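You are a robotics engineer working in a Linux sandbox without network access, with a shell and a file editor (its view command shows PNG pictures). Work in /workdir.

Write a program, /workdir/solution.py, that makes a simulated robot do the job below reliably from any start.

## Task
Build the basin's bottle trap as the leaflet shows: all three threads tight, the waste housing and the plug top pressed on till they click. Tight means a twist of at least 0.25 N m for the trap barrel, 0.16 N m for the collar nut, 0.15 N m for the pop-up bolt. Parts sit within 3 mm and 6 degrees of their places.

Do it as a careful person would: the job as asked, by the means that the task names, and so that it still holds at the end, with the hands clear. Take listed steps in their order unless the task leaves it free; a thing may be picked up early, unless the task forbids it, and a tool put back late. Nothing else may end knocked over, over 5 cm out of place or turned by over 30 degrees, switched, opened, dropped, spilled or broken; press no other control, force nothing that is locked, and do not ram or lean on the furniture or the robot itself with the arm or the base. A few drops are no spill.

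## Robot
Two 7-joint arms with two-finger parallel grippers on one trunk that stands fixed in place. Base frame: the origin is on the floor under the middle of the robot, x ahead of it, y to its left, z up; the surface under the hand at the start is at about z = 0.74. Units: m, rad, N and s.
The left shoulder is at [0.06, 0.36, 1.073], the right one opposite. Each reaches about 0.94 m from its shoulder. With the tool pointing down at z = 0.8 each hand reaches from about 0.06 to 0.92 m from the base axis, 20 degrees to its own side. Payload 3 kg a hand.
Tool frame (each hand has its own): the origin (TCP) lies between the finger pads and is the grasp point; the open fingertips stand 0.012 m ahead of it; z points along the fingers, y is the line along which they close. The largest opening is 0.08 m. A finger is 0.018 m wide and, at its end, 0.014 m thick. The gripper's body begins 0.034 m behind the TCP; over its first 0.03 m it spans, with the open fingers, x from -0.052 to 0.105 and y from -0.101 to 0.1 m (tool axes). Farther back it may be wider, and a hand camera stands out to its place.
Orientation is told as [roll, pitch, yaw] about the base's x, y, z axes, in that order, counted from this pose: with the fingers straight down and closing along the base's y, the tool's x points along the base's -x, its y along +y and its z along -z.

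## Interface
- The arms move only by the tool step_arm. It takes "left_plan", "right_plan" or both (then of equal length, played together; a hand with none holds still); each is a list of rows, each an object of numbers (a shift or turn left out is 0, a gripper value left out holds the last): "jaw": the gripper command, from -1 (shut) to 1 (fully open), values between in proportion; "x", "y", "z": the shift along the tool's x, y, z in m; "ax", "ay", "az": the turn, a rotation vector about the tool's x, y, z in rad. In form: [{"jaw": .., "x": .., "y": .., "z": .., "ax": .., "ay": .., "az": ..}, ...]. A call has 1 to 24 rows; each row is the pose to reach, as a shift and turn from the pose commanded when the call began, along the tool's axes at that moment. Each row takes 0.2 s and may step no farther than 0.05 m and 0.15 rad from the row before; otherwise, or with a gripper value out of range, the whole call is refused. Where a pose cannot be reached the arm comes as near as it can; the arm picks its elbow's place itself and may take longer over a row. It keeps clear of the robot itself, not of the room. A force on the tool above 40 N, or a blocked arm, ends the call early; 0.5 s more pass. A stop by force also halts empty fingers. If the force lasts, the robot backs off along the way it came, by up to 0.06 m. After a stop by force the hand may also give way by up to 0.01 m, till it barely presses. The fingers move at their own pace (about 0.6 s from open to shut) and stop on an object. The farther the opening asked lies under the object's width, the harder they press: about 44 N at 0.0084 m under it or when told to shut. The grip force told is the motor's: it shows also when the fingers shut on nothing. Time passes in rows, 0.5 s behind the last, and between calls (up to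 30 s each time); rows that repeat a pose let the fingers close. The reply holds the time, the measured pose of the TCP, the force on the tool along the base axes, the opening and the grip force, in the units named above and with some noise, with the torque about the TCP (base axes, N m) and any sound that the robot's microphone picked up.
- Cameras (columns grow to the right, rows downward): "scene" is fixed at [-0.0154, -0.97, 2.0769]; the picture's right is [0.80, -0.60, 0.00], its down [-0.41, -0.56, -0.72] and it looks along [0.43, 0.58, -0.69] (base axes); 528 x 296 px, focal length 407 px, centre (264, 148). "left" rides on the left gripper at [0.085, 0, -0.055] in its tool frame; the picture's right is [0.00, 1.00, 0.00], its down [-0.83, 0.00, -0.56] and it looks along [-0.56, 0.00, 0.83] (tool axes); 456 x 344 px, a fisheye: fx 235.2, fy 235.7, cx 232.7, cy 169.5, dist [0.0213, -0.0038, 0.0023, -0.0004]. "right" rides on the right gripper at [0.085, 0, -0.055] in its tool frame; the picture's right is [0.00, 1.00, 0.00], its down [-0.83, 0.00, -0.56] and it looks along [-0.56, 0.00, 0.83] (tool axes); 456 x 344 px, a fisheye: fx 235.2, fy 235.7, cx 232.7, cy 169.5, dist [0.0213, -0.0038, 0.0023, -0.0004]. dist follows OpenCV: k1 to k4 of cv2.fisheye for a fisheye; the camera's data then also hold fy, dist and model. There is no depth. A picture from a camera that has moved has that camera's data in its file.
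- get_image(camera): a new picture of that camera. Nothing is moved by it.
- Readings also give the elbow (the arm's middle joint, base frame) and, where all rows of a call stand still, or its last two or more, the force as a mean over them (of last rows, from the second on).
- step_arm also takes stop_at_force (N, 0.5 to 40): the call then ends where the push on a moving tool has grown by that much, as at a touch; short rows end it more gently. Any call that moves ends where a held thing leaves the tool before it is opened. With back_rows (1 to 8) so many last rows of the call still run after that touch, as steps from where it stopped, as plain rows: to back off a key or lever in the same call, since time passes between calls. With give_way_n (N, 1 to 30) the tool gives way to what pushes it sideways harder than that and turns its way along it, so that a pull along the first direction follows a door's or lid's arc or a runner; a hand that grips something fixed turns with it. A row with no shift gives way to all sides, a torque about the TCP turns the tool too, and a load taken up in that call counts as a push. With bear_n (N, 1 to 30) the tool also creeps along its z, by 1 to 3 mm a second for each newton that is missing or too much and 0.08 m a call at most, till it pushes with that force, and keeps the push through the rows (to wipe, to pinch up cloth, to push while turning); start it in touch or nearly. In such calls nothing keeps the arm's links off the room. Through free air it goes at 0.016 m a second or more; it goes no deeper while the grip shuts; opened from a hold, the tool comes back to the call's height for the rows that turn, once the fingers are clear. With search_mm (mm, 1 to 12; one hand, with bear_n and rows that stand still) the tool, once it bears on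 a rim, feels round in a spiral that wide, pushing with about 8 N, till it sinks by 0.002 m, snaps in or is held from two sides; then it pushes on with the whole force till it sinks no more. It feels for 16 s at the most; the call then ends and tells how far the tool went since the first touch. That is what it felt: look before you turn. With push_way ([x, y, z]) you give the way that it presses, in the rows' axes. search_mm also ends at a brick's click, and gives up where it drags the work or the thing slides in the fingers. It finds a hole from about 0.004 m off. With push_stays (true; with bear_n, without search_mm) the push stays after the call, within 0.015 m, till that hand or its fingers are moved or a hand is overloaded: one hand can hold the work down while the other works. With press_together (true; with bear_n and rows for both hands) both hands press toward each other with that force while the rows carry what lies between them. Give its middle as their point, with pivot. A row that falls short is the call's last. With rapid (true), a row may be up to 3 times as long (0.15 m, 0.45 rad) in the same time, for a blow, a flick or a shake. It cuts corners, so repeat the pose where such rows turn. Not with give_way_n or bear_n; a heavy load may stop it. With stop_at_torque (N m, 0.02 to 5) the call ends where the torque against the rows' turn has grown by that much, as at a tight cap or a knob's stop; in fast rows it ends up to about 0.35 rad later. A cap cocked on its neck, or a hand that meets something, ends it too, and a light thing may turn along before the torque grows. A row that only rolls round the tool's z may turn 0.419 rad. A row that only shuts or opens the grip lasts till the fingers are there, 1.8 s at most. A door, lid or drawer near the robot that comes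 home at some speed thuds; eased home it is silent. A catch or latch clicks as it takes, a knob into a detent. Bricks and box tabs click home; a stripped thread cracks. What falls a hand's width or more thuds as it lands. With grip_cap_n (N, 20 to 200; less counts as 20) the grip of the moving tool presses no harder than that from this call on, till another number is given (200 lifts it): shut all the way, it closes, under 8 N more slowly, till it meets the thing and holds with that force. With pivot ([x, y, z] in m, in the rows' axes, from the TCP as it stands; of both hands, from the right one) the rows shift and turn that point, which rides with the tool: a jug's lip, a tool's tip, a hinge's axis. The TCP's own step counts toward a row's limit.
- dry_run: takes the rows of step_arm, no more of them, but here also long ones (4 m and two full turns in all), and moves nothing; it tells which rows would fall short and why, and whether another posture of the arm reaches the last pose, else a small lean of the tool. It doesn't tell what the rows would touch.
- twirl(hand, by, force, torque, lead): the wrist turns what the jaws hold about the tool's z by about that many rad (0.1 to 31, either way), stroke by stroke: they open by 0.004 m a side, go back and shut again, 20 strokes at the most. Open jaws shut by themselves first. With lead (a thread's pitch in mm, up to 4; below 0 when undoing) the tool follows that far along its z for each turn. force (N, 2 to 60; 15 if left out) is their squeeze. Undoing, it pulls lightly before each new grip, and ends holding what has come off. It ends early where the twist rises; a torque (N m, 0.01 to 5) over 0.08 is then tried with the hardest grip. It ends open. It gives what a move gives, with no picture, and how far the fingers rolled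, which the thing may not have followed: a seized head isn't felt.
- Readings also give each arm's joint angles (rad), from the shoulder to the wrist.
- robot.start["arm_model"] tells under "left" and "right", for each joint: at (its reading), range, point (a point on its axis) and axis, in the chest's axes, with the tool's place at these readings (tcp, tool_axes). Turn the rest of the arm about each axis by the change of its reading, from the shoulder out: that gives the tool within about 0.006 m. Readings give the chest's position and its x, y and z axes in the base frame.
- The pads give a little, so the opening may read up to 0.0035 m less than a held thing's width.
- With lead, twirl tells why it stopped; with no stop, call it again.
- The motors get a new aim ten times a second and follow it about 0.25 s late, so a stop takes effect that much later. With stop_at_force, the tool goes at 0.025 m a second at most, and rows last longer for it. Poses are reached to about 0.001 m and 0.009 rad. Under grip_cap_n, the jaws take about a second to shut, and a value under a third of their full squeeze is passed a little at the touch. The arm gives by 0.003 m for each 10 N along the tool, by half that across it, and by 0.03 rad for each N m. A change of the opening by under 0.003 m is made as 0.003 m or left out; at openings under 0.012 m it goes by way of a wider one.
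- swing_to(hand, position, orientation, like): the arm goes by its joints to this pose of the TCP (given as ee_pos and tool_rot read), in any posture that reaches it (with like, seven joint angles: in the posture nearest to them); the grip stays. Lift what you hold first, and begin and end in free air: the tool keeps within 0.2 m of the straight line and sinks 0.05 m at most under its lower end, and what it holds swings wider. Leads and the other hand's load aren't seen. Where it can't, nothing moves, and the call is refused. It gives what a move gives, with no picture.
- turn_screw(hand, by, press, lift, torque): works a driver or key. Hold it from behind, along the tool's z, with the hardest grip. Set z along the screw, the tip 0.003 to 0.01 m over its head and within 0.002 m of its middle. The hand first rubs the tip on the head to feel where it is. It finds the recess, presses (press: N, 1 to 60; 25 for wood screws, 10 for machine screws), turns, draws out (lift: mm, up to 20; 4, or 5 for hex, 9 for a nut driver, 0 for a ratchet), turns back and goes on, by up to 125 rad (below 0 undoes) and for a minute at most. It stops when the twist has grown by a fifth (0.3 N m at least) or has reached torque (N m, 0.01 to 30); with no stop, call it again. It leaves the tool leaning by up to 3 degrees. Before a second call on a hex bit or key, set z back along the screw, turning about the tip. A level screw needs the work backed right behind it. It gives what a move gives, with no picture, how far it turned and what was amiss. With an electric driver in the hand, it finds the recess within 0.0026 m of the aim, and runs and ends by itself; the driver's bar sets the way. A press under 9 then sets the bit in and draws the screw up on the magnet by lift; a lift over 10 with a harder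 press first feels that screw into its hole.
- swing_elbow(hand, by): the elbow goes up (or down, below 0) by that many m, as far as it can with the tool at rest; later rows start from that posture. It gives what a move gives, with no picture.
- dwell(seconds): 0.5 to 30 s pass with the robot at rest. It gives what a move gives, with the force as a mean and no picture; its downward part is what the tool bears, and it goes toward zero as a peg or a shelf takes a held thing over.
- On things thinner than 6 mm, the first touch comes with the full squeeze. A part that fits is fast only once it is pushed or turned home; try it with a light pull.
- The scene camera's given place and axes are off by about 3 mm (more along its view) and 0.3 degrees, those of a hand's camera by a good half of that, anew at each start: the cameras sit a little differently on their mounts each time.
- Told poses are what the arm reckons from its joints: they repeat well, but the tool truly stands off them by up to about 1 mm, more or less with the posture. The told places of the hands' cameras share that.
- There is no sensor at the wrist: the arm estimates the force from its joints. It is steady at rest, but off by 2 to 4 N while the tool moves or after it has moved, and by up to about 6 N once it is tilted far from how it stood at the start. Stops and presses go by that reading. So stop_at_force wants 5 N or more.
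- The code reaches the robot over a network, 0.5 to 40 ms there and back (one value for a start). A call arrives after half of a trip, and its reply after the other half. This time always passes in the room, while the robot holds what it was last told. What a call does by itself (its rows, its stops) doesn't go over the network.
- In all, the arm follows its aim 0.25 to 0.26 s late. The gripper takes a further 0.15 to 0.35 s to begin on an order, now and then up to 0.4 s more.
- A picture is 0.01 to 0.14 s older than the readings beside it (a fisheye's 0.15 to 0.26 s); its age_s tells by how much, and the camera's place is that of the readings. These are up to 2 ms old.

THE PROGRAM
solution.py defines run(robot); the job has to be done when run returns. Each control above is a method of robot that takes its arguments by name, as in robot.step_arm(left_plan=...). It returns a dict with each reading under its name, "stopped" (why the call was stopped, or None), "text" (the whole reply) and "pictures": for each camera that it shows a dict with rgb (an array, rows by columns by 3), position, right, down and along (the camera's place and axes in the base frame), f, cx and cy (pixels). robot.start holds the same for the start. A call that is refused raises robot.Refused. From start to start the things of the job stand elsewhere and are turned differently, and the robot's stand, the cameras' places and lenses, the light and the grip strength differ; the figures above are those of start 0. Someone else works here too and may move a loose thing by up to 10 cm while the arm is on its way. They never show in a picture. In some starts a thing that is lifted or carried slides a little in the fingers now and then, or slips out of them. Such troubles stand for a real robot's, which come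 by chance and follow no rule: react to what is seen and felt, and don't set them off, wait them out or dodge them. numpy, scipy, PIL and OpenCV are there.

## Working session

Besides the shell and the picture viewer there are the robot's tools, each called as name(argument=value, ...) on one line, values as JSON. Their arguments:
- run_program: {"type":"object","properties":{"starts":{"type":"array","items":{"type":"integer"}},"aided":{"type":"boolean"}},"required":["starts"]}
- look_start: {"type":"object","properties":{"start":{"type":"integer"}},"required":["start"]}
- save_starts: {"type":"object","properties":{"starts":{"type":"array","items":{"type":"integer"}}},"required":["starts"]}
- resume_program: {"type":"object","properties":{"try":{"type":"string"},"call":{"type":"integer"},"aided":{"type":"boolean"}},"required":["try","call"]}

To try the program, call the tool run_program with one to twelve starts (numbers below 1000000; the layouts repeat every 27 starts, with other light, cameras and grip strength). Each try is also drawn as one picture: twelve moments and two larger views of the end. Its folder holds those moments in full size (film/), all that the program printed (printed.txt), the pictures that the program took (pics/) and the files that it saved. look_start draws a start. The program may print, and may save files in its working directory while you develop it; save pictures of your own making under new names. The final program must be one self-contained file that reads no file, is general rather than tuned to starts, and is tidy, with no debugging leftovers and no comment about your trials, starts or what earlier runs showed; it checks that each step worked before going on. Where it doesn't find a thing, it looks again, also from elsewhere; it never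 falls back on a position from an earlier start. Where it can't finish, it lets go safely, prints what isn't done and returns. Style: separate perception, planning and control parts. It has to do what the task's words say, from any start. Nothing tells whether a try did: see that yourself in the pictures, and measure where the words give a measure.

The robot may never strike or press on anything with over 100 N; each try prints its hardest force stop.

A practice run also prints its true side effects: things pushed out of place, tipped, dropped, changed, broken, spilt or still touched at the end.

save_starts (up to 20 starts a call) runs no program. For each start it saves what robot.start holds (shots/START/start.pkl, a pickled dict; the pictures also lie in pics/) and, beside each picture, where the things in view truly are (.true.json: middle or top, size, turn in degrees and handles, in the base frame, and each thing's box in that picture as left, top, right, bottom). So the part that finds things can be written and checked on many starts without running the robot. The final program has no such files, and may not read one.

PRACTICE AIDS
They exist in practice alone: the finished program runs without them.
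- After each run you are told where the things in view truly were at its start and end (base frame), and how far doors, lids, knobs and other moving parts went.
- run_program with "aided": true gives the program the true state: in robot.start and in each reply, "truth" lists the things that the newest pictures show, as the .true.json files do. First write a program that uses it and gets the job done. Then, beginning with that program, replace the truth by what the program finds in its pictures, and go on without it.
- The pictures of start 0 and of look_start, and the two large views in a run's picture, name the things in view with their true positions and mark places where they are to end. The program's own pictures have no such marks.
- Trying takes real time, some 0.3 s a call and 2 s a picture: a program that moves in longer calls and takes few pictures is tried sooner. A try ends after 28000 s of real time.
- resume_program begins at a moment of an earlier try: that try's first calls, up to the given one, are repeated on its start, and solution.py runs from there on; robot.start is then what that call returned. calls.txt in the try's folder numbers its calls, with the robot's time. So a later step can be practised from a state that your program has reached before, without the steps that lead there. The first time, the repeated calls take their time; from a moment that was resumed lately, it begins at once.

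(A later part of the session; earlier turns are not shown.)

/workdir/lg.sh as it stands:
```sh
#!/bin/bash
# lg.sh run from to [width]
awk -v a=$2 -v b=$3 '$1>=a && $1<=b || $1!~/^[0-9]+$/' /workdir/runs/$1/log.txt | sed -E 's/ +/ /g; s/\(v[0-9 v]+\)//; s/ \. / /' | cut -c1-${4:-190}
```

```bash
cd /workdir && ./lg.sh 036_start5 560 860 150 | grep -v -E "^ ?[0-9]+ [0-9]+ (travel|_leave|swing|look_at) " | head -120
```

```text
 565 893 fit_on_trap housing  -> (0.6882 <740.4 -32.4 892.8 t0.4 x-0>) mid[0.7405, -0.0323, 0.9138] TRUTH [0.741, -0.032, 0.914] t0 y117.0 
 565 893 press_on housing 34 ()
 569 896 aim_at housing  -> True <740.4 -32.7 892.9 t0.2 x-0>TRUTH [0.741, -0.032, 0.914] t0 y117.0 
 569 896 press right <740.6 -32.5 946.9 t180.0 x-105> 34 True
 573 902 feel right <740.6 -32.5 934.9 t180.0 x-105> 0.003 -> 0.01304 at<740.8 -32.6 947.9 t179.8 x-105> F[1.0, 0.0, 1.3] 
 574 903 push right 0.0025 -> None z0.9478 F[0.7, 0.0, 5.5] 
 575 904 push right 0.0025 -> None z0.9477 F[0.2, 0.0, 8.1] 
 576 906 push right 0.0025 -> None z0.9474 F[0.3, 0.6, 11.5] 
 577 907 push right 0.0025 -> None z0.9473 F[-0.4, 0.0, 15.5] 
 578 908 push right 0.0025 -> None z0.9472 F[-0.4, -0.2, 18.4] 
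 579 909 TEXT heard: snap
 579 909 push right 0.0025 -> None z0.9461 F[-1.6, -0.6, 21.7] 
 580 910 push right -0.017 -> None z0.9494 F[0.3, 0.2, 0.2] 
 586 918 fit_on_trap housing  -> (0.6875 <740.3 -32.2 891.6 t0.2 x0>) mid[0.7403, -0.0322, 0.9126] TRUTH [0.741, -0.031, 0.913] t0 y117.0 
 586 918 ===== gasket real1980 cpu113
 586 918 inspect gasket
 586 918 to_trap gasket () -> None 
 586 918 move_aside gasket
 586 918 inspect gasket
 586 918 to_free_spot gasket () -> None 
 586 918 to_free_spot gasket () -> None 
 586 918 to_free_spot gasket () -> None 
 586 918 to_free_spot gasket () -> None 
 586 918 PRINT While fitting the gasket: no hand has room there
 586 918 recover
 586 918 find gasket [0.6713, -0.2563, 0.7586]
 592 927 search gasket  [0.5413, -0.3863] [0.8013, -0.1263] -> (0.7133 <671.6 -256.3 755.5 t0.4 x-0>) mid[0.6716, -0.2563, 0.7585] TRUTH [0.672, -0.25
 592 927 ===== gasket real1998 cpu115
 592 927 inspect gasket
 592 927 to_trap gasket () -> None 
 592 927 move_aside gasket
 592 927 inspect gasket
 592 927 to_free_spot gasket () -> None 
 592 927 to_free_spot gasket () -> None 
 592 927 to_free_spot gasket () -> None 
 592 927 to_free_spot gasket () -> None 
 592 927 PRINT While fitting the gasket: no hand has room there
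 592 927 recover
 592 927 find gasket [0.6716, -0.2563, 0.7585]
 598 934 search gasket  [0.5416, -0.3863] [0.8016, -0.1263] -> (0.7181 <671.7 -256.3 755.6 t0.4 x-0>) mid[0.6717, -0.2563, 0.7586] TRUTH [0.672, -0.25
 598 934 ===== gasket real2011 cpu117
 598 934 inspect gasket
 598 934 to_trap gasket () -> None 
 598 934 move_aside gasket
 598 934 inspect gasket
 598 934 to_free_spot gasket () -> None 
 598 934 to_free_spot gasket () -> None 
 598 934 to_free_spot gasket () -> None 
 598 934 to_free_spot gasket () -> None 
 598 934 PRINT While fitting the gasket: no hand has room there
 598 934 recover
 598 934 find gasket [0.6717, -0.2563, 0.7586]
 604 942 search gasket  [0.5417, -0.3863] [0.8017, -0.1263] -> (0.7305 <671.6 -256.2 755.2 t0.1 x0>) mid[0.6716, -0.2562, 0.7582] TRUTH [0.672, -0.255
 604 942 ===== gasket real2023 cpu120
 604 942 inspect gasket
 604 942 to_trap gasket () -> None 
 604 942 move_aside gasket
 604 942 inspect gasket
 604 942 to_free_spot gasket () -> None 
 604 942 to_free_spot gasket () -> None 
 604 942 to_free_spot gasket () -> None 
 604 942 to_free_spot gasket () -> None 
 604 942 PRINT While fitting the gasket: no hand has room there
 604 942 recover
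 604 942 find gasket [0.6716, -0.2562, 0.7582]
 610 949 search gasket  [0.5416, -0.3862] [0.8016, -0.1262] -> (0.7272 <671.5 -256.5 755.7 t0.8 x0>) mid[0.6715, -0.2564, 0.7587] TRUTH [0.672, -0.255
 610 949 ===== gasket real2036 cpu122
 610 949 inspect gasket
 610 949 to_trap gasket () -> Carry(0.5 right G<-18.2 -18.5 14.9 t175.0 x135>w0.0059) 
 615 958 refit gasket <671.5 -256.5 755.7 t0.8 x0>  -> (0.7162 <671.2 -256.2 756.6 t0.0 x0>) mid[0.6712, -0.2562, 0.7596] TRUTH [0.672, -0.255, 0.76] 
 618 960 refit gasket <671.2 -256.2 756.6 t0.0 x0>  -> (0.7778 <671.4 -256.2 756.5 t0.0 x0>) mid[0.6714, -0.2562, 0.7595] TRUTH [0.672, -0.255, 0.76] 
 618 960 take right gasket G<-18.2 -18.5 14.9 t175.0 x135>w0.0059
 621 966 feel right <653.2 -274.7 771.4 t175.0 x135> -> 0.0005113 at<653.6 -275.0 771.2 t175.2 x135> F[-0.9, 1.5, 0.1] 
 623 968 grip right 0.0059 20 -> None w0.0055 f40.2 
 624 970 put_on right gasket [24]
 625 970 fit_held gasket <-1.0 25.9 14.9 t175.0 x135> v103 -> (0.6809 <-1.7 24.7 15.1 t174.6 x135>) d[-0.0007, -0.0012, 0.0002] a0.007 mid[0.6715, -0.
 631 978 fit_held gasket <-1.7 24.7 15.1 t174.6 x135> v105 -> (0.689 <-1.2 24.6 16.1 t172.7 x135>) d[0.0006, -0.0001, 0.001] a0.033 mid[0.7404, -0.031
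 631 978 aim_at housing  ((gasket <737.7 -31.8 954.7 t2.1 x46>) (gasket <740.5 -31.4 954.7 t2.0 x0>)) -> True <740.3 -32.4 891.6 t0.2 x-0>TRUTH [0.741
 631 978 lower right <723.4 -50.5 947.0 t172.7 x135> 0.003032 inf
 632 980 feel right <723.4 -50.5 953.1 t172.7 x135> -> 0.0009138 at<722.7 -50.6 953.7 t172.6 x135> F[-0.2, -0.6, 0.3] 
 634 982 feel right <723.4 -50.5 943.0 t172.7 x135> 0.003 -> 0.003691 at<723.4 -50.0 946.7 t173.0 x135> F[-0.2, -0.2, 6.5] 
 634 982 let_go right 0.0125
 642 996 fit_on_trap gasket  -> (0.7682 <740.3 -32.1 928.9 t0.2 x-0>) mid[0.7403, -0.0321, 0.9319] TRUTH [0.741, -0.031, 0.933] t0 y-90.0 
 642 996 ===== flange real2125 cpu124
 642 996 inspect flange
 642 996 to_trap flange () -> Carry(0.0 right G<0.0 0.0 16.5 t180.0 x135>w0.059) 
 647 1009 refit flange <802.9 -335.6 746.9 t1.2 x-0>  -> (0.7495 <803.5 -335.2 748.0 t0.0 x-0>) mid[0.8035, -0.3352, 0.7575] TRUTH [0.804, -0.334, 0.7
 650 1010 refit flange <803.5 -335.2 748.0 t0.0 x-0>  -> (0.7855 <803.6 -335.2 747.8 t0.0 x-0>) mid[0.8036, -0.3352, 0.7573] TRUTH [0.804, -0.334, 0.7
 650 1010 take right flange G<0.0 0.0 16.5 t180.0 x135>w0.059
 652 1015 feel right <803.6 -335.2 764.3 t180.0 x135> -> 0.0005365 at<803.2 -335.5 764.2 t179.9 x135> F[-1.0, 1.7, 1.4] 
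 654 1018 grip right 0.059 200 -> None w0.0577 f41.9 
 655 1020 STOPPED stopped in row 6 (right hand): the held thing left the tool; the commanded pose is now the measured one
 655 1020 PRINT While fitting the flange: stopped in row 6 (right hand): the held thing left the tool; the commanded pose is now the measured one
 655 1020 recover
 655 1020 let_go right 0.071 0.04
 657 1023 find flange [0.8041, -0.3347, 0.7944]
 664 1029 search flange  [0.6741, -0.4647] [0.9341, -0.2047] -> (0.6935 <802.1 -336.6 747.6 t0.8 x0>) mid[0.8022, -0.3367, 0.7571] TRUTH [0.803, -0.33
 664 1029 ===== flange real2173 cpu127
 664 1029 inspect flange
 664 1029 to_trap flange ((right <802.8 -335.9 763.4 t178.8 x135>)) -> Carry(0.0 right G<0.0 0.0 16.5 t180.0 x165>w0.059) 
 668 1035 refit flange <802.1 -336.6 747.6 t0.8 x0>  -> (0.7157 <802.4 -336.3 748.0 t0.0 x-0>) mid[0.8024, -0.3363, 0.7575] TRUTH [0.803, -0.336, 0.75
 671 1037 refit flange <802.4 -336.3 748.0 t0.0 x-0>  -> (0.7549 <802.7 -336.3 747.9 t0.0 x-0>) mid[0.8027, -0.3363, 0.7574] TRUTH [0.803, -0.336, 0.7
 671 1037 take right flange G<0.0 0.0 16.5 t180.0 x165>w0.059
 674 1042 feel right <802.7 -336.3 764.4 t180.0 x165> -> 0.0008077 at<802.8 -335.7 764.9 t179.7 x165> F[0.3, 1.7, 1.4] 
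 677 1046 grip right 0.059 200 -> None w0.0573 f42.0 
 678 1047 put_on right flange [24]
 679 1047 fit_held flange <0.0 0.0 16.5 t180.0 x165> v114 -> (0.6275 <-0.2 -1.0 17.5 t179.2 x165>) d[-0.0002, -0.001, 0.001] a0.013 mid[0.8031, -0.337
 685 1055 fit_held flange <-0.2 -1.0 17.5 t179.2 x165> v116 -> (0.6138 <-0.9 -1.6 17.5 t179.7 x165>) d[-0.0007, -0.0005, -0.0] a0.008 mid[0.7408, -0.0
 685 1055 aim_at housing  ((flange <740.4 -32.7 958.8 t0.4 x46>) (flange <740.9 -33.3 957.8 t0.4 x1>)) -> True <740.7 -31.6 891.7 t0.3 x-0>TRUTH [0.74
 685 1055 lower right <740.0 -29.9 939.5 t179.7 x165> 0.012 0.003
 686 1058 feel right <740.0 -29.9 954.5 t179.7 x165> -> 0.0008775 at<740.0 -30.2 955.3 t179.6 x165> F[-0.2, 0.2, -0.5] 
 690 1063 feel right <740.0 -29.9 935.5 t179.7 x165> 0.003 -> 0.008447 at<740.3 -30.0 943.9 t179.8 x165> F[0.9, 1.3, -0.5] 
 692 1066 feel right <741.3 -29.9 954.5 t179.7 x165> -> 0.0004237 at<740.9 -29.8 954.6 t179.5 x165> F[1.1, 1.8, -1.0] 
 694 1069 feel right <741.3 -29.9 935.5 t179.7 x165> 0.003 -> 0.008561 at<741.5 -30.5 944.0 t179.7 x165> F[0.1, 0.6, 0.8] 
 696 1071 feel right <738.7 -29.9 954.5 t179.7 x165> -> 0.0006806 at<739.0 -30.2 955.0 t179.7 x165> F[0.4, 1.2, -1.2] 
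 699 1076 feel right <738.7 -29.9 935.5 t179.7 x165> 0.003 -> 0.008241 at<738.6 -30.0 943.7 t179.8 x165> F[0.0, 1.0, 0.3] 
 701 1078 feel right <740.6 -28.8 954.5 t179.7 x165> -> 0.0004701 at<740.6 -28.5 954.8 t179.3 x165> F[2.0, 0.3, -0.7] 
 704 1082 feel right <740.6 -28.8 935.5 t179.7 x165> 0.003 -> 0.008389 at<740.4 -29.7 943.8 t179.7 x165> F[1.5, -0.2, 1.2] 
 706 1084 feel right <739.3 -31.1 954.5 t179.7 x165> -> 0.0007868 at<739.9 -30.6 954.7 t179.5 x165> F[-0.3, -0.7, -1.4] 
 709 1088 feel right <739.3 -31.1 935.5 t179.7 x165> 0.003 -> 0.007251 at<739.7 -31.0 942.7 t179.7 x165> F[0.1, -0.5, -0.9] 
```

```bash
cd /workdir && cat src/40_planning.py
```

```text
# ======================================================================
# Planning
# ======================================================================

DOWN = np.diag([-1.0, 1.0, -1.0])
HOVER, SIDE_HOVER, OVER_TRAP, OVERSHOOT = 0.05, 0.075, 0.022, 0.004
CAMERA = Pose([0.085, 0, -0.055], axes_from([-0.56, 0, 0.83], Y))
BODY_BOXES = [(-0.019, 0.019, -0.101, 0.101, -0.06, -0.034), (-0.03, 0.03, -0.101, 0.101, -0.1, -0.06),
              (-0.052, -0.028, -0.016, 0.016, -0.075, -0.04), (0.03, 0.08, -0.01, 0.01, -0.095, -0.068),
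              (0.078, 0.105, -0.013, 0.013, -0.08, -0.048)]
FINGER_BOXES = [(-0.009, 0.009, 0.0, 0.014, -0.007, 0.012), (-0.009, 0.009, 0.001, 0.02, -0.02, -0.007),
                (-0.009, 0.009, 0.003, 0.028, -0.034, -0.02)]

# How a hand holds a part: the tool's pose in the part's frame, the width held and the opening on the way in.
Grasp = namedtuple("Grasp", "tool width opening cost")
Carry = namedtuple("Carry", "cost hand grasp targets")
# A clockwise sweep of a hand round an upright part; first is the tool's pose at its start, from the part's foot.
Sweep = namedtuple("Sweep", "cost hand first angle")
# How one hand holds the trap, lifted so far, while the other twists a part on it.
Counter = namedtuple("Counter", "cost hand grasp lift sweep")


def box_skin(boxes, spacing):
    points = []
    for box in boxes:
        ticks = [np.linspace(a, b, int(np.ceil((b - a) / spacing)) + 1) for a, b in np.reshape(box, (3, 2))]
        grid = np.stack(np.meshgrid(*ticks, indexing="ij"), axis=-1)
        outer = np.ones(grid.shape[:3], bool)
        outer[1:-1, 1:-1, 1:-1] = False
        points.append(grid[outer])
    return np.concatenate(points)


BODY_SKIN, FINGER_SKIN = box_skin(BODY_BOXES, 0.011), box_skin(FINGER_BOXES, 0.005)


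def hand_probes(opening, load=None):
    """Balls that cover a hand, its wrist and its load: their centres in the tool frame and their radii."""
    finger = FINGER_SKIN + opening / 2 * Y
    wrist = np.outer(np.arange(-0.125, -0.25, -0.025), Z)
    groups = [(finger, 0.001), (finger * (1, -1, 1), 0.001), (BODY_SKIN, 0.004), (wrist, 0.05)]
    groups += [] if load is None else [(load, 0.0)]
    return np.concatenate([g for g, _ in groups]), np.concatenate([np.full(len(g), radius) for g, radius in groups])


def hand_distance(points, tool, opening):
    """The distance of points from a hand."""
    p = tool.local(points)
    p[..., 1] = np.abs(p[..., 1])
    fingers = np.array(FINGER_BOXES) + opening / 2 * np.array([0, 0, 1, 1, 0, 0])
    nearest = np.hypot(np.maximum(np.hypot(p[..., 0], p[..., 1]) - 0.05, 0), np.maximum(p[..., 2] + 0.1, 0))
    for box in np.r_[BODY_BOXES, fingers]:
        nearest = np.minimum(nearest, np.linalg.norm(p - np.clip(p, box[::2], box[1::2]), axis=-1))
    return nearest


def pointing(spin, pitch=0.0):
    """Tool axes with the fingers down and the camera toward the spin's heading, then pitched toward the camera."""
    return turn((spin + np.pi) * Z) @ DOWN @ turn(pitch * Y)


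def lean_and_spin(R):
    """Tool axes as the lean of the fingers from straight down, a rotation vector, and the spin before it."""
    lean = unit(np.cross(-Z, R[:, 2])) * between(-Z, R[:, 2])
    return lean, azimuth(turn(-lean) @ R[:, 0])


def blend(a, b, share, laps=0):
    """A tool pose on the way from a to b; the spin takes the short way and so many whole laps more."""
    (lean_a, spin_a), (lean_b, spin_b) = lean_and_spin(a.R), lean_and_spin(b.R)
    spin = spin_a + share * (wrap(spin_b - spin_a) + 2 * np.pi * laps)
    return Pose(a.t + share * (b.t - a.t), turn(lean_a + share * (lean_b - lean_a)) @ pointing(spin))


def leg_between(a, b, laps=0):
    """Tool poses close together from just after a up to b; none if the two are the same."""
    angle = sum(blend(a, b, s, laps).gap(blend(a, b, s + 0.125, laps))[1] for s in np.arange(0, 1, 0.125))
    count = int(np.ceil(max(a.gap(b)[0] / 0.015, angle / 0.12) - 0.02))
    return [blend(a, b, (i + 1) / count, laps) for i in range(count)]


def detours(start, goal, shoulder):
    """Yields the corners of ways between two tool poses, the more direct ones first.

    A way may draw a leaning hand back, rise, and bend toward the shoulder.
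    """
    yield [start, goal]
    higher = max(start.t[2], goal.t[2])
    leaning = [pose.axis[2] > -0.75 for pose in (start, goal)]
    levels = np.arange(higher, max(higher, 1.02) + 0.09, 0.02)
    for pull, back, level in product((0.0, 0.07, 0.16), (0.0, 0.05, 0.1) if any(leaning) else (0.0,), levels):
        halves = []
        for end, leans in zip((start, goal), leaning):
            drawn = end.backed(back * leans)
            raised = drawn.at_height(max(level, drawn.t[2]))
            halves.append([end, drawn, raised, raised.shifted(pull * unit((shoulder - raised.t) * (1, 1, 0)))])
        yield halves[0] + halves[1][::-1]


class Kinematics:
    """An arm's joints, from the model that the robot tells."""

    def __init__(self, model, chest):
        self.home = np.array(model["at"])
        self.low, self.high = np.array(model["range"]).T
        self.points, self.axes = chest(np.array(model["point"])), unit(np.array(model["axis"]) @ chest.R.T)
        self.tool = chest @ Pose(model["tcp"], Rotation.from_matrix(np.array(model["tool_axes"]).T).as_matrix())
        self.shoulder = self.points[0]

    def chain(self, joints):
        """For rows of joint angles: the tool's place and axes, and each joint's place and axis."""
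        R, t = np.tile(np.eye(3), (len(joints), 1, 1)), np.zeros((len(joints), 3))
        places, axes = [], []
        for point, axis, angle in zip(self.points, self.axes, (joints - self.home).T):
            places.append(R @ point + t), axes.append(R @ axis)
            R = R @ Rotation.from_rotvec(np.outer(angle, axis)).as_matrix()
            t = places[-1] - R @ point
        return R @ self.tool.t + t, R @ self.tool.R, np.stack(places, axis=1), np.stack(axes, axis=1)

    def solve(self, tools):
        """For tool poses: the strain on the arm (infinite if out of reach), its joints' places and its angles."""
        goal_t, goal_R = np.array([p.t for p in tools]), np.array([p.R for p in tools])
        joints = np.tile(self.home, (len(tools), 1))
        spins = np.array([lean_and_spin(R)[1] for R in goal_R]) - lean_and_spin(self.tool.R)[1]
        joints[:, 6] += wrap(spins) * np.sign(self.axes[6, 2])
        low, high = np.r_[self.low[:3], 0.55, self.low[4:6], -99], np.r_[self.high[:6], 99]
        for _ in range(36):
            t, R, places, axes = self.chain(joints)
            error = np.c_[goal_t - t, 0.3 * Rotation.from_matrix(goal_R @ R.transpose(0, 2, 1)).as_rotvec()]
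            J = np.concatenate([np.cross(axes, t[:, None] - places), 0.3 * axes], axis=2)
            step = (J @ np.linalg.solve(J.transpose(0, 2, 1) @ J + 2e-4 * np.eye(6), error[..., None]))[..., 0]
            joints = np.clip(joints + step / np.maximum(np.abs(step).max(axis=1, keepdims=True) / 0.25, 1), low, high)
        middle = (self.low[6] + self.high[6]) / 2
        joints[:, 6] = middle + wrap(joints[:, 6] - middle)
        room = np.minimum(joints - self.low, self.high - joints)
        room[:, 3] = np.minimum(room[:, 3], joints[:, 3] - 0.6)
        strain = (np.maximum(1 - room / 0.5, 0) ** 2).sum(axis=1) * 4 + 0.3 * joints[:, 2] ** 2
        strain[(np.linalg.norm(error, axis=1) > 0.001) | (room.min(axis=1) < 0.1)] = np.inf
        return strain, places, joints


def grasp_at(centre, spin, pitch, width, gap, short=0.0, cost=0.0):
    """A grasp with the pads' middle at the centre, or so much short of it."""
    tool = Pose(centre, pointing(spin, pitch)).backed(PAD_CENTRE + short)
    return Grasp(tool, width, min(width + 2 * gap, 0.08), cost)


def top_grasp(name, spin, pitch, gap=0.006, short=0.0):
    """A grasp at the height at which a part can be held as it is put into the trap."""
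    width, lowest = HOLDS[name]
    centre = (lowest + PAD_HALF * (abs(np.cos(pitch)) + abs(np.sin(pitch))) - short * np.cos(pitch)) * Z
    cost = 1.2 * abs(pitch) + 150 * short + (0.006 - gap) * 200 + (pitch < -0.6)
    return grasp_at(centre, spin, pitch, width, gap, short, cost)


def upright_grasps(name, pitches, shorts=(0.0,)):
    """Grasps from all round a part, with the hand pitched by each of these degrees. Rings are taken by their wall."""
    if name not in RINGS:
        return [top_grasp(name, *choice) for choice in product(SPINS, np.radians(pitches), (0.006, 0.0032), shorts)]
    grasps, offset = [], SHAPES[name].radius - HOLDS[name][0] / 2
    for spin, pitch, side in product(SPINS, np.radians(pitches), (-1, 1)):
        grasp = top_grasp(name, spin, pitch, 0.0052)
        grasps.append(grasp._replace(tool=grasp.tool.shifted(side * offset * grasp.tool.R[:, 1]), cost=5 * abs(pitch)))
    return grasps


def placing_grasps(name):
    """The grasps with which a part may be put on upright."""
    if name in RINGS:
        return upright_grasps(name, (0, -5, 5, -10, 10, -15, 15, -21, 21))
    grasps = upright_grasps(name, (0, -8, 8, -16, 16, -26, 26, 38))
    if name not in ("flange", "plug"):
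        grasps += upright_grasps(name, (52, 65, 78, 90), (0, 0.0035, 0.0065))
    return grasps


def shifting_grasps(name, pose):
    """Other grasps for a part that rests in this pose; they only serve to take it to where there is room."""
    shape, grasps = SHAPES[name], []
    if pose.tilt < 0.7:
        grasps = upright_grasps(name, (-22, 22, -32, 32, -42, 42, -52, 52))
        higher = {"housing": 0.01, "tube": 0.01, "nut": 0.004}.get(name)
        return grasps + [g._replace(tool=g.tool.shifted(higher * Z), cost=g.cost + 0.5) for g in grasps if higher]
    if name == "barrel":
        for spin, pitch in product((np.pi / 2, -np.pi / 2), np.radians([90, 75, 105, -90, -75, -105])):
            grasps.append(grasp_at(0.005 * Z, spin, pitch, 0.058, 0.005, cost=3.0))
        for spin, pitch in product(SPINS, np.radians([90, 70, -90, -70])):
            grasp = grasp_at(0.052 * Z, spin, pitch, 0.033, 0.005, cost=2.5)
            grasps.append(grasp._replace(tool=shape.lathes[1].frame @ grasp.tool))
        return grasps + upright_grasps(name, (65, 90, -65, -90), (0, 0.0035))
    if name == "bolt":
        across = Pose(shape.middle, axes_from(-X, Z) @ turn(np.pi * X))
        for spin, pitch in product((np.pi / 2, -np.pi / 2), np.radians([0, -15, 15, -30, 30, -45, 45])):
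            lowest = -0.009 + PAD_HALF * (abs(np.cos(pitch)) + abs(np.sin(pitch)))
            grasp = grasp_at(lowest * Z, spin, pitch, shape.height, 0.005, cost=2.0)
            grasps.append(grasp._replace(tool=across @ grasp.tool))
    places = [(shape.height * share, 2 * shape.radius, 0.0) for share in (0.35, 0.5, 0.65)]
    if name == "bolt":
        places += [(0.013, 0.022, 1.5), (0.047, 0.022, 1.5), (0.0, 0.008, 3.0), (0.06, 0.008, 3.0)]
    spins = np.radians([roll + side for roll in (0, 12, -12, 24, -24) for side in (0, 180)])
    pitches = np.radians([side * pitch for pitch in (90, 77, 103, 64, 116, 51, 129) for side in (-1, 1)])
    for (height, width, cost), spin, pitch, short in product(places, spins, pitches, (0, 0.004, 0.0075)):
        grasps.append(grasp_at(height * Z, spin, pitch, width, 0.0045 - short / 5, short, cost + 200 * short))
    return grasps


def counter_grasps(name):
    """Grasps from the side, with the camera up, by which the other hand holds a part against a twist."""
    if name == "barrel":
        return [grasp_at(OUTLET_HEIGHT * Z + 0.055 * X, np.pi, pitch, 0.032, 0.008) for pitch in np.radians([80, 86])]
    height, pitch = (0.022, 83) if name == "base" else (0.026, 93)
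    return [grasp_at(height * Z, 0.0, np.radians(pitch), 0.056, 0.009, 0.003)]


def longest_run(flags):
    """The indices of the longest run of true flags round a circle."""
    n, best = len(flags), []
    for first in range(n):
        length = next((k for k in range(n) if not flags[(first + k) % n]), n)
        if length > len(best):
            best = [(first + k) % n for k in range(length)]
    return best


class Planner:
    """Chooses hand poses that an arm reaches and that keep clear of the things in the world."""

    def __init__(self, start):
        chest = Pose(start["chest position"], np.array(start["chest axes"], float).T)
        self.arms = {hand: Kinematics(start["arm_model"][hand], chest) for hand in HANDS}

    @staticmethod
    def room(world, points, radii, near=(), other_hand=None):
        """For rows of balls: their least distance from the floor and the things named near, and from all else."""
        tight = (points[..., 2] - radii - world.floor(points, 0.001)).min(axis=1)
        wide = np.full(len(points), 0.05)
        low, high = points.min(axis=(0, 1)), points.max(axis=(0, 1))
        for name, pose in world.things.items():
            shape, middle = SHAPES[name], world.middle(name)
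            if np.linalg.norm(middle - np.clip(middle, low, high)) < shape.bound + 0.09:
                ray = points - middle
                rows, cols = np.nonzero(np.einsum("...i,...i", ray, ray) < (shape.bound + 0.025 + radii) ** 2)
                distance = shape.distance(pose.local(points[rows, cols])) - radii[cols]
                np.minimum.at(tight if name in near else wide, rows, distance + 0.0008 * (name in near))
        if other_hand:
            wide = np.minimum(wide, (hand_distance(points, *other_hand) - radii).min(axis=1) - 0.002)
        return tight, wide

    @staticmethod
    def easel_depth(world, points, radii):
        """How far rows of balls reach into the space behind the board in which the leaflet's easel may stand."""
        if world.board is None:
            return np.zeros(len(points))
        x, y, z = np.moveaxis(world.board.local(points), 2, 0)
        depth = np.minimum.reduce([x - 0.14 - 0.3 * z, y + 0.35, 0.14 - y, 0.275 - z]) + radii
        return np.maximum(depth.max(axis=1), 0)

    def hand_room(self, world, tools, opening, near=(), other_hand=None, load=None):
        """The room round a hand at each pose, as in room, and its depth in the easel's space."""
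        centres, radii = hand_probes(opening, load)
        results = []
        for first in range(0, len(tools), 100):
            points = np.array([tool(centres) for tool in tools[first:first + 100]])
            results.append((*self.room(world, points, radii, near, other_hand), self.easel_depth(world, points, radii)))
        return [np.concatenate(column) for column in zip(*results)]

    def arm_costs(self, world, hand, tools):
        """The strain on an arm at each tool pose; infinite where it doesn't reach or its forearm has no room."""
        strain, places, _ = self.arms[hand].solve(tools)
        shares = np.linspace(0, 0.5, 6)[:, None]
        forearm = places[:, 4, None] * (1 - shares) + places[:, 3, None] * shares
        points = np.concatenate([forearm, (places[:, 4, None] + places[:, 6, None]) / 2], axis=1)
        radii = np.full(points.shape[1], 0.068)
        room = np.minimum(*self.room(world, points, radii))
< truncated lines 277-309 >
...hand_room(alone, [tools[i] for i in own], opening, near)[0] < 0, np.inf, 0)
        return cost + [grasp.cost + 0.6 * between(tool.axis, -Z) for grasp, tool in zip(grasps, tools)]

    def put_costs(self, world, hand, name, grasp, targets, slack=0.0):
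        """The cost of coming down to each of the part's target poses, letting go and drawing back."""
        tools = [target @ grasp.tool for target in targets]
        rise = max(STEPS[name].entry + BOARD_Z - targets[0].t[2], 0) if world.is_at_trap(targets[0]) else 0
        ways = [[tool, tool.backed(0.025), tool.backed(HOVER), tool.shifted((rise + 0.04) * Z)] for tool in tools]
        return self.costs(world.changed(**{name: None}), hand, ways, release_opening(grasp), world.built, slack=slack)

    def carry(self, world, name, grasps, targets, barred=()):
        """The cheapest way for one hand to take a part to one of the targets; None if there is none."""
        best = None
        for hand in HANDS if targets else ():
            picks, kinds = self.pick_costs(world, hand, name, grasps), {}
            for i in np.argsort(picks):
                tool = world.things[name] @ grasps[i].tool
                if not np.isfinite(picks[i]) or len(kinds) >= 10 or (best and picks[i] > best.cost):
                    break
                grasp = grasps[i]
                kind = (round(grasp.tool.R[2, 0], 2), round(grasp.tool.R[2, 1], 2), round(grasp.tool.t[2], 3),
                        np.sign(np.round(grasp.tool.t @ grasp.tool.R[:, 1], 3)))
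                if kind in kinds or any(h == hand and tool.gap(t)[0] < 0.02 and tool.gap(t)[1] < 0.3 for h, t in barred):
                    continue
                kinds[kind] = puts = self.put_costs(world, hand, name, grasp, targets)
                if np.isfinite(puts.min()) and (best is None or picks[i] + puts.min() < best.cost):
                    best = Carry(picks[i] + puts.min(), hand, grasp, targets)
        return best

    def free_spots(self, world, name, count=4):
        """Places on the board with room round them, in easy reach and away from the trap; the best first."""
        local = lattice([0.015 * X, 0.015 * Y], (6, 21))
        spots = world.board(local)
        room = np.minimum.reduce([
            *(np.linalg.norm((spots[:, None] - pose(SHAPES[thing].skin[::9]))[..., :2], axis=2).min(axis=1)
              for thing, pose in world.others(name)),
            *(np.linalg.norm(np.maximum(np.abs(local[:, :2] - at) - RAILS_HALF, 0), axis=1) + 0.01 for at in RAILS),
            np.linalg.norm(local[:, :2] - DISC, axis=1) - 0.005, (BOARD_HALF - np.abs(local[:, :2])).min(axis=1) + 0.02])
        reach = np.min([np.linalg.norm((spots - arm.shoulder)[:, :2], axis=1) for arm in self.arms.values()], axis=0)
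        merit = (np.minimum(room, SHAPES[name].bound + 0.03) - 0.5 * np.maximum(reach - 0.72, 0)
                 - np.maximum(0.14 - np.linalg.norm(local, axis=1), 0) - 0.03 * np.linalg.norm(local, axis=1))
        if name in world.things:
            merit -= np.maximum(0.06 - np.linalg.norm((spots - world.middle(name))[:, :2], axis=1), 0)
        merit[room < SHAPES[name].radius + 0.012] = -np.inf
        chosen = []
        while len(chosen) < count and np.isfinite(merit.max()):
            chosen.append(spots[merit.argmax()])
            merit[np.linalg.norm(spots - chosen[-1], axis=1) < 0.07] = -np.inf
        return chosen

    def resting_targets(self, world, name, R):
        """Poses with the attitude R, spun about the vertical, in which a part rests on a free spot of the board."""
        shape, rest = SHAPES[name], world.changed(**{name: None})
        middle = R @ shape.middle
        foot = Pose([-middle[0], -middle[1], -(shape.skin @ R[2]).min()], R)
        targets = [foot.turned(spin * Z, 0 * Z).shifted(spot) for spot in self.free_spots(world, name) for spin in SPINS]
        if not targets:
            return []
        points = np.array([target(shape.skin[::3]) for target in targets])
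        tight, wide = self.room(rest, points, np.zeros(points.shape[1]))
        on_board = (np.abs(world.board.local(points)[..., :2]) < BOARD_HALF).all(axis=(1, 2))
        return [target for target, ok in zip(targets, (tight > -0.001) & (wide > 0.012) & on_board) if ok]

    def to_trap(self, world, name, barred=()):
        """The best way to take a part from where it rests straight onto the trap."""
        grasps = placing_grasps(name)
        height = stop_height(name, grasps[0].tool.inverse()) + OVERSHOOT * (name in RINGS)
        return self.carry(world, name, grasps, spun(world.place_for(name, height)), barred)

    def to_free_spot(self, world, name, barred=()):
        """The best way to take a part to where there is room: standing if it can, else as it rests now."""
        pose = world.things[name]
        carry = None
        if 0 in RESTS[name]:
            carry = self.carry(world, name, placing_grasps(name), self.resting_targets(world, name, np.eye(3)), barred)
        return carry or self.carry(world, name, shifting_grasps(name, pose),
                                   self.resting_targets(world, name, nearest_rest(name, pose)), barred)

    def will_be_blocked(self, world, name):
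        """Whether the trap, grown up to this part's step, will stand in the way of taking it."""
        later = world.before(name)
        if "barrel" in later.built:
            toward = azimuth(world.middle(name) - world.board.t)
            later.things["barrel"] = Pose(later.things["barrel"].t, turn(toward * Z))
        carry = self.to_trap(later, name)
        return carry is None or carry.cost > carry.grasp.cost + 3.0

    def sweep(self, world, hand, name, other_hand=None, heights=(0.0,)):
        """The widest sweep of a hand round an upright part that it holds from above; None if there is none."""
        foot, best = Pose(world.things[name].t), None
        spins = -np.linspace(0, 2 * np.pi, 48, endpoint=False)
        for pitch in np.radians([0, 4, -4, 8, -8, 13, -13]):
            grasps = [top_grasp(name, spin, pitch) for spin in spins]
            ways = [[(foot @ grasp.tool).shifted(height * Z) for height in heights] for grasp in grasps]
            costs = self.costs(world.changed(**{name: None}), hand, ways, grasps[0].opening, world.built, other_hand)
            run = longest_run(costs < 3.0)
            trim = max(len(run) - 34, 0)
            run = run[trim // 2:len(run) - (trim + 1) // 2]
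            angle = (len(run) - 1) * 2 * np.pi / len(spins)
            if angle > (best.angle if best else 0) + 0.5:
                best = Sweep(np.median(costs[run]) + 10 * abs(pitch) + 2 / angle, hand, grasps[run[0]].tool, angle)
            if angle > (0.9 if other_hand else 2.5):
                break
        return best

    def side_grasps(self, world, name):
        """The ways in which a hand can hold the trap from the side against a twist on this part; the best first."""
        held, found = THREADS[name].counter, []
        for hand, lift in product(HANDS, (0.05, 0.065, 0.085, 0.11) if held == "base" else (0.0,)):
            raised = world.with_trap(lambda pose: pose.shifted(lift * Z))
            part = upright(raised.things[held])
            grasps = counter_grasps(held)
            if held != "barrel":
                grasps = [grasp._replace(tool=spin @ grasp.tool) for grasp in grasps for spin in spun(Pose())]
            ways = [[(part @ grasp.tool).backed(back) for back in (0, 0.025, 0.05, SIDE_HOVER)] for grasp in grasps]
            inward = np.array([azimuth(way[0].axis) for way in ways]) * -np.sign(self.arms[hand].shoulder[1])
            costs = self.costs(raised, hand, ways, grasps[0].opening, world.built) + 25 * lift
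            if lift:
                costs += self.costs(world, hand, [way[-1:] for way in ways], grasps[0].opening, world.built) / 4
            costs += np.where(np.abs(inward - 1.15) < 0.75, 2 * (inward - 1.2) ** 2, np.inf)
            found += [Counter(cost, hand, grasp, lift, None) for cost, grasp in zip(costs, grasps) if np.isfinite(cost)]
        return sorted(found, key=lambda counter: counter.cost)

    def counter(self, world, name):
        """The best way to hold the trap with one hand and twist this part with the other; None if there is none."""
        best, tried = None, dict.fromkeys(HANDS, 0)
        for counter in self.side_grasps(world, name):
            tried[counter.hand] += 1
            if tried[counter.hand] <= 4 and (best is None or counter.cost < best.cost - 2.0):
                raised = world.with_trap(lambda pose: pose.shifted(counter.lift * Z))
                side = upright(raised.things[THREADS[name].counter]) @ counter.grasp.tool
                sweep = self.sweep(raised, other(counter.hand), name, (side, counter.grasp.opening))
                if sweep and (best is None or counter.cost + sweep.cost < best.cost):
                    best = counter._replace(cost=counter.cost + sweep.cost, sweep=sweep)
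        return best

    def outlet_turn(self, world, name):
        """How far, clockwise, the trap had best be turned for a hand to hold it; None if no turn will do."""
        angles = np.arange(0, 2 * np.pi, np.pi / 12 if name == "nut" else np.pi / 4)
        worlds = [world.with_trap(lambda pose: pose.turned(-angle * Z, pose.t)) for angle in angles]
        rough = np.array([min((side.cost for side in self.side_grasps(turned, name)), default=np.inf)
                          for turned in worlds])
        rough += 0.3 * np.minimum(np.maximum(np.roll(rough, 1), np.roll(rough, -1)), 5) + 1.5 * (angles > 0)
        best = (np.inf, None)
        for k in np.argsort(rough)[:5]:
            counter = self.counter(worlds[k], name) if np.isfinite(rough[k]) else None
            if counter and rough[k] + counter.sweep.cost < best[0]:
                best = (rough[k] + counter.sweep.cost, angles[k])
        return best[1]

    def press_poses(self, world, name, tried=()):
        """Poses for pressing on a part's top with the fingertips: (cost, hand, tool) for each."""
        top, options = world.things[name](SHAPES[name].height * Z), []
        for hand, pitch in product(HANDS, np.radians([0, -7, 7, -14, 14])):
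            tip = np.array([-PAD_HALF * np.sign(pitch), 0, 0.012])
            tools = [Pose(top - pointing(spin, pitch) @ tip, pointing(spin, pitch)) for spin in SPINS]
            ways = [[tool.shifted(0.003 * Z), tool.shifted(HOVER * Z)] for tool in tools]
            costs = self.costs(world.changed(**{name: None}), hand, ways, PRESS_OPENINGS[name], world.built)
            options += [(cost + 8 * abs(pitch) + 2 * sum(abs(tool.R[:, 1] @ t.R[:, 1]) for t in tried), hand, tool)
                        for cost, tool in zip(costs, tools) if np.isfinite(cost)]
        return options

    def viewpoints(self, world, point, distance, pitches=(0, -18, 18, 34), bearings=(0.0,)):
        """Tool poses from which a hand's camera has a free view of a point: (cost, hand, tool) for each."""
        tools = []
        for spin, pitch, bearing in product(SPINS, np.radians(pitches), bearings):
            R = pointing(spin, pitch)
            sight = R @ turn(bearing * Y) @ CAMERA.axis
            eye = point - distance * sight
            if not any(SHAPES[name].hides(pose.local((point - 0.04 * sight)[None]), pose.local(eye))[0]
                       for name, pose in world.things.items() if name in world.built):
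                tools.append(Pose(eye - R @ CAMERA.t, R))
        found = []
        for hand in HANDS:
            costs = self.costs(world, hand, [[tool.shifted(-0.005 * Z)] for tool in tools], 0.08)
            found += [(cost + between(tool.axis, -Z), hand, tool) for cost, tool in zip(costs, tools) if np.isfinite(cost)]
        return found

    def routes(self, world, hand, start, goal, opening, load=None, near=(), other_hand=None):
        """Yields ways from one tool pose to another that keep clear of the world, the more direct ones first.

        Away from its ends, a way keeps the hand and its load higher than any loose part stands.
        """
        arm = self.arms[hand]
        ends = np.minimum(*self.hand_room(world, [start, goal], opening, near, other_hand, load)[:2])
        joints = arm.solve([start, goal])[2]
        roll = (joints[1, 6] - joints[0, 6]) * np.sign(arm.axes[6, 2])
        swing = azimuth(goal.t - arm.shoulder) - azimuth(start.t - arm.shoulder)
        short = wrap(lean_and_spin(goal.R)[1] - lean_and_spin(start.R)[1])
        laps = sorted((0, -1, 1), key=lambda n: abs(short + 2 * np.pi * n - roll - swing))[:2]
        tops = max([BOARD_Z + 0.025, *(world.top(name) for name in world.loose())]) + 0.008
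        centres, radii = hand_probes(opening, load)
        for lap, corners in product(laps, detours(start, goal, arm.shoulder)):
            legs = [leg_between(a, b, lap * (k == len(corners) // 2 - 1)) for k, (a, b) in enumerate(pairwise(corners))]
            path = [pose for leg in legs for pose in leg]
            if not path:
                yield [[goal]]
                return
            away = np.array([[p.gap(end)[0] + 0.05 * p.gap(end)[1] for end in (start, goal)] for p in path])
            crossing = [p for leg in legs[2:-2] or legs for p in leg
                        if min(np.linalg.norm((p.t - end.t)[:2]) for end in (start, goal)) > 0.04]
            if any((p(centres)[:, 2] - radii).min() < tops for p in crossing):
                continue
            tight, wide, easel = self.hand_room(world, path, opening, near, other_hand, load)
            needed = np.minimum((ends - 0.002 + 0.15 * away).min(axis=1), 0.016)
            if (np.minimum(tight, wide) >= needed).all() and (easel <= max(easel[0], easel[-1]) + 0.004).all():
                places = arm.solve(path[::3])[1][:, 4:]
                if np.minimum(*self.room(world, places, np.full(3, 0.06))).min() > 0:
                    yield [leg for leg in legs if leg]


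def other(hand):
    return HANDS[1 - HANDS.index(hand)]


def upright(pose):
    return Pose(pose.t, axes_from(Z, pose.R[:, 0]))


def release_opening(grasp):
    return 0.0125 if grasp.width < 0.01 else min(grasp.width + 0.009, grasp.opening)


def stop_height(name, held):
    """The height over the board at which a part's foot stops as it is lowered; held is its pose in the hand.

    With a ring or the sieve the fingertips stay at the rim of the part that takes it; it slides down the rest.
    """
    step = STEPS[name]
    if name not in (*RINGS, "sieve"):
        return step.rest
    corners = np.array([(x, 0, 0.012) for x in (-PAD_HALF, PAD_HALF)])
    return step.entry - held.local(corners)[:, 2].min() + (OVERSHOOT + 0.0015) * (name == "sieve")


def squared(name, pose):
    """The same pose with a round part's x axis turned to point up, so that the fingers can close level."""
    if SHAPES[name].round and 0.03 < pose.tilt < np.pi - 0.03:
        return Pose(pose.t, axes_from(pose.axis, Z))
    return pose
```

```bash
cd /workdir && ./lg.sh 036_start5 709 860 150 | grep -v -E "^ ?[0-9]+ [0-9]+ (travel|_leave|swing|look_at|inspect) " | head -60
```

```text
 709 1088 feel right <739.3 -31.1 935.5 t179.7 x165> 0.003 -> 0.007251 at<739.7 -31.0 942.7 t179.7 x165> F[0.1, -0.5, -0.9] 
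 711 1090 feel right <739.3 -28.8 954.5 t179.7 x165> -> 0.001108 at<739.1 -29.6 953.7 t179.7 x165> F[0.7, 0.0, -0.2] 
 714 1094 feel right <739.3 -28.8 935.5 t179.7 x165> 0.003 -> 0.008649 at<739.7 -28.8 944.1 t179.7 x165> F[-0.3, 1.2, 0.8] 
 716 1097 feel right <740.6 -31.1 954.5 t179.7 x165> -> 0.000266 at<740.5 -30.9 954.3 t179.7 x165> F[0.0, 0.9, -0.5] 
 718 1100 feel right <740.6 -31.1 935.5 t179.7 x165> 0.003 -> 0.008342 at<740.8 -31.1 943.8 t179.3 x165> F[-0.6, 1.6, 0.5] 
 720 1102 feel right <742.2 -28.6 954.5 t179.7 x165> -> 0.0008809 at<743.1 -28.6 954.4 t179.9 x165> F[-0.5, 0.7, -1.1] 
 723 1106 feel right <742.2 -28.6 935.5 t179.7 x165> 0.003 -> 0.00865 at<742.0 -29.0 944.1 t179.4 x165> F[-0.3, 1.8, 0.2] 
 725 1109 feel right <737.7 -31.2 954.5 t179.7 x165> -> 0.0003547 at<737.4 -31.1 954.5 t179.4 x165> F[1.3, 2.0, -0.3] 
 727 1112 feel right <737.7 -31.2 935.5 t179.7 x165> 0.003 -> 0.008641 at<737.8 -31.3 944.1 t179.7 x165> F[0.2, 1.0, 0.9] 
 729 1115 feel right <740.0 -27.3 954.5 t179.7 x165> -> 0.0003016 at<740.0 -27.5 954.2 t179.8 x165> F[0.3, 1.0, -1.6] 
 731 1118 feel right <740.0 -27.3 935.5 t179.7 x165> 0.003 -> 0.009251 at<740.0 -27.8 944.7 t179.5 x165> F[-0.3, 0.7, -0.2] 
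 733 1120 feel right <740.0 -32.5 954.5 t179.7 x165> -> 0.0005006 at<740.4 -32.8 954.4 t179.4 x165> F[0.0, 2.4, -1.0] 
 736 1125 feel right <740.0 -32.5 935.5 t179.7 x165> 0.003 -> 0.008571 at<740.6 -32.2 944.0 t179.6 x165> F[0.7, 1.4, 0.8] 
 738 1127 feel right <737.7 -28.6 954.5 t179.7 x165> -> 0.0008555 at<737.8 -29.5 954.5 t179.9 x165> F[2.1, 1.8, -1.6] 
 741 1131 feel right <737.7 -28.6 935.5 t179.7 x165> 0.003 -> 0.009349 at<737.9 -28.3 944.8 t179.5 x165> F[0.1, 0.3, 0.6] 
 743 1134 feel right <742.2 -31.2 954.5 t179.7 x165> -> 0.001069 at<741.5 -32.0 954.7 t179.3 x165> F[-1.4, 1.1, -1.3] 
 747 1138 feel right <742.2 -31.2 935.5 t179.7 x165> 0.003 -> 0.009045 at<742.5 -31.2 944.5 t179.7 x165> F[-0.4, 1.4, 0.2] 
 747 1138 PRINT While fitting the flange: the part does not go down to its place
 747 1138 recover
 748 1140 set_down right
 749 1140 fit_held flange <-0.9 -1.6 17.5 t179.7 x165> v117 -> (0.589 <-0.9 -1.3 17.8 t178.8 x165>) d[-0.0, 0.0003, 0.0004] a0.016 mid[0.743, -0.0325,
 751 1145 TEXT heard: thud, thud, thud, thud
 752 1145 fit_held flange <-0.9 -1.3 17.8 t178.8 x165> v118 -> (0.6888 <-1.8 -0.7 17.5 t178.5 x165>) d[-0.0009, 0.0006, -0.0004] a0.005 mid[0.6974, -0
 754 1150 feel right <694.6 -164.6 759.4 t178.5 x120> 0.003 -> 0.005916 at<694.7 -165.2 765.3 t178.8 x120> F[0.4, -0.4, 0.3] 
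 754 1150 let_go right 0.068
 757 1153 refit flange <695.2 -167.4 747.9 t0.4 x-45>  -> (0.7145 <694.8 -166.4 747.8 t0.0 x-45>) mid[0.6948, -0.1664, 0.7573] TRUTH [0.695, -0.166, 0
 757 1153 ===== flange real2627 cpu130
 757 1153 to_trap flange ((right <802.8 -335.9 763.4 t178.8 x135>)) -> Carry(0.0 right G<0.0 0.0 16.5 t180.0 x-90>w0.059) 
 762 1162 refit flange <694.8 -166.4 747.8 t0.0 x-45>  -> (0.7122 <694.5 -166.8 748.0 t0.0 x-45>) mid[0.6945, -0.1668, 0.7575] TRUTH [0.695, -0.166, 0
 765 1164 refit flange <694.5 -166.8 748.0 t0.0 x-45>  -> (0.7309 <694.6 -166.9 747.9 t0.0 x-45>) mid[0.6946, -0.1669, 0.7574] TRUTH [0.695, -0.166, 0
 765 1164 take right flange G<0.0 0.0 16.5 t180.0 x-90>w0.059
 767 1169 feel right <694.6 -166.9 764.4 t180.0 x-135> -> 0.0008027 at<694.6 -166.5 765.1 t179.8 x-135> F[0.2, 0.7, 1.0] 
 770 1172 grip right 0.059 200 -> None w0.0577 f42.3 
 771 1174 put_on right flange [24]
 772 1174 fit_held flange <0.0 0.0 16.5 t180.0 x-90> v122 -> (0.6892 <-0.7 -1.0 16.2 t179.7 x-90>) d[-0.0007, -0.001, -0.0003] a0.005 mid[0.6957, -0.1
 778 1181 fit_held flange <-0.7 -1.0 16.2 t179.7 x-90> v124 -> (0.6428 <-0.8 -1.1 16.6 t179.8 x-90>) d[-0.0001, -0.0001, 0.0004] a0.001 mid[0.7414, -0
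 778 1181 aim_at housing  ((flange <739.0 -32.0 958.3 t0.4 x-91>) (flange <741.4 -32.0 957.6 t0.2 x-45>)) -> True <740.2 -30.5 891.7 t0.4 x-0>TRUTH [0
 778 1181 lower right <738.4 -30.5 938.6 t179.8 x-135> 0.012 0.003
 779 1184 feel right <738.4 -30.5 953.6 t179.8 x-135> -> 0.0004857 at<738.2 -30.8 953.3 t179.7 x-135> F[0.6, -0.2, -1.1] 
 780 1186 feel right <738.4 -30.5 934.6 t179.8 x-135> 0.003 -> 0.0009414 at<738.5 -30.3 935.5 t179.8 x-135> F[0.9, 0.7, 1.2] 
 780 1186 let_go right 0.068
 787 1194 fit_on_trap flange  -> (0.7579 <739.7 -30.4 919.0 t0.3 x0>) mid[0.7397, -0.0304, 0.9285] TRUTH [0.74, -0.03, 0.929] t0 y151.0 
 787 1194 ===== bolt real2670 cpu133
 793 1203 refit bolt <749.2 -287.2 758.1 t89.0 x-67>  -> (0.5828 <756.0 -286.1 758.5 t90.0 x-170>) mid[0.744, -0.2587, 0.7585] TRUTH [0.744, -0.256, 0
 796 1205 thread_ripple <755.9 -287.3 762.0 t92.6 x112> v129 -> 0.3336 
 796 1205 thread_ripple <733.0 -231.9 759.3 t87.4 x112> v129 -> 3.014 
 796 1205 to_trap bolt () -> Carry(1.9 right G<3.0 -0.0 41.5 t90.0 x180>w0.022) 
 800 1211 refit bolt <732.0 -231.2 758.5 t90.0 x114>  -> (0.5322 <733.0 -230.0 758.5 t90.0 x21>) mid[0.7439, -0.2579, 0.7585] TRUTH [0.744, -0.256, 0.
 803 1213 refit bolt <733.0 -230.0 758.5 t90.0 x21>  -> (0.5362 <732.2 -229.2 758.5 t90.0 x27>) mid[0.7437, -0.2569, 0.7585] TRUTH [0.744, -0.256, 0.7
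 803 1213 take right bolt G<3.0 -0.0 41.5 t90.0 x180>w0.022
 806 1218 feel right <748.2 -267.5 761.5 t180.0 x-67> -> 0.001175 at<749.3 -267.8 761.2 t179.9 x-67> F[1.0, 1.3, 1.1] 
 810 1222 grip right 0.022 200 -> None w0.0207 f42.3 
 811 1223 put_on right bolt [24]
 812 1223 fit_held bolt <-41.5 0.0 3.0 t90.0 x104> v132 -> (0.3778 <-41.5 0.1 4.3 t91.7 x-180>) d[0.0, 0.0001, 0.0013] a0.029 mid[0.7436, -0.257, 0.78
 819 1233 fit_held bolt <-41.5 0.1 4.3 t91.7 x-180> v134 -> (0.4703 <-41.1 0.3 7.2 t94.2 x-180>) d[0.0004, 0.0002, 0.0029] a0.045 mid[0.7406, -0.0316,
 819 1233 aim_at flange  ((bolt <742.7 -31.0 961.0 t2.6 x-179>) (bolt <741.5 -32.7 959.5 t2.6 x135>)) -> True <740.6 -30.8 919.0 t0.4 x0>TRUTH [0.74, 
 819 1233 lower right <737.8 -27.5 959.5 t94.2 x-44> 0.007 0.003
 820 1236 feel right <737.8 -27.5 969.5 t94.2 x-44> -> 0.0008757 at<737.8 -26.6 969.6 t94.3 x-49> F[5.2, 4.9, 1.4] 
 823 1240 feel right <737.8 -27.5 955.5 t94.2 x-44> 0.003 -> 0.006836 at<738.9 -28.3 962.2 t94.2 x-45> F[6.7, 4.1, 2.2] 
 823 1240 let_go right 0.031
```

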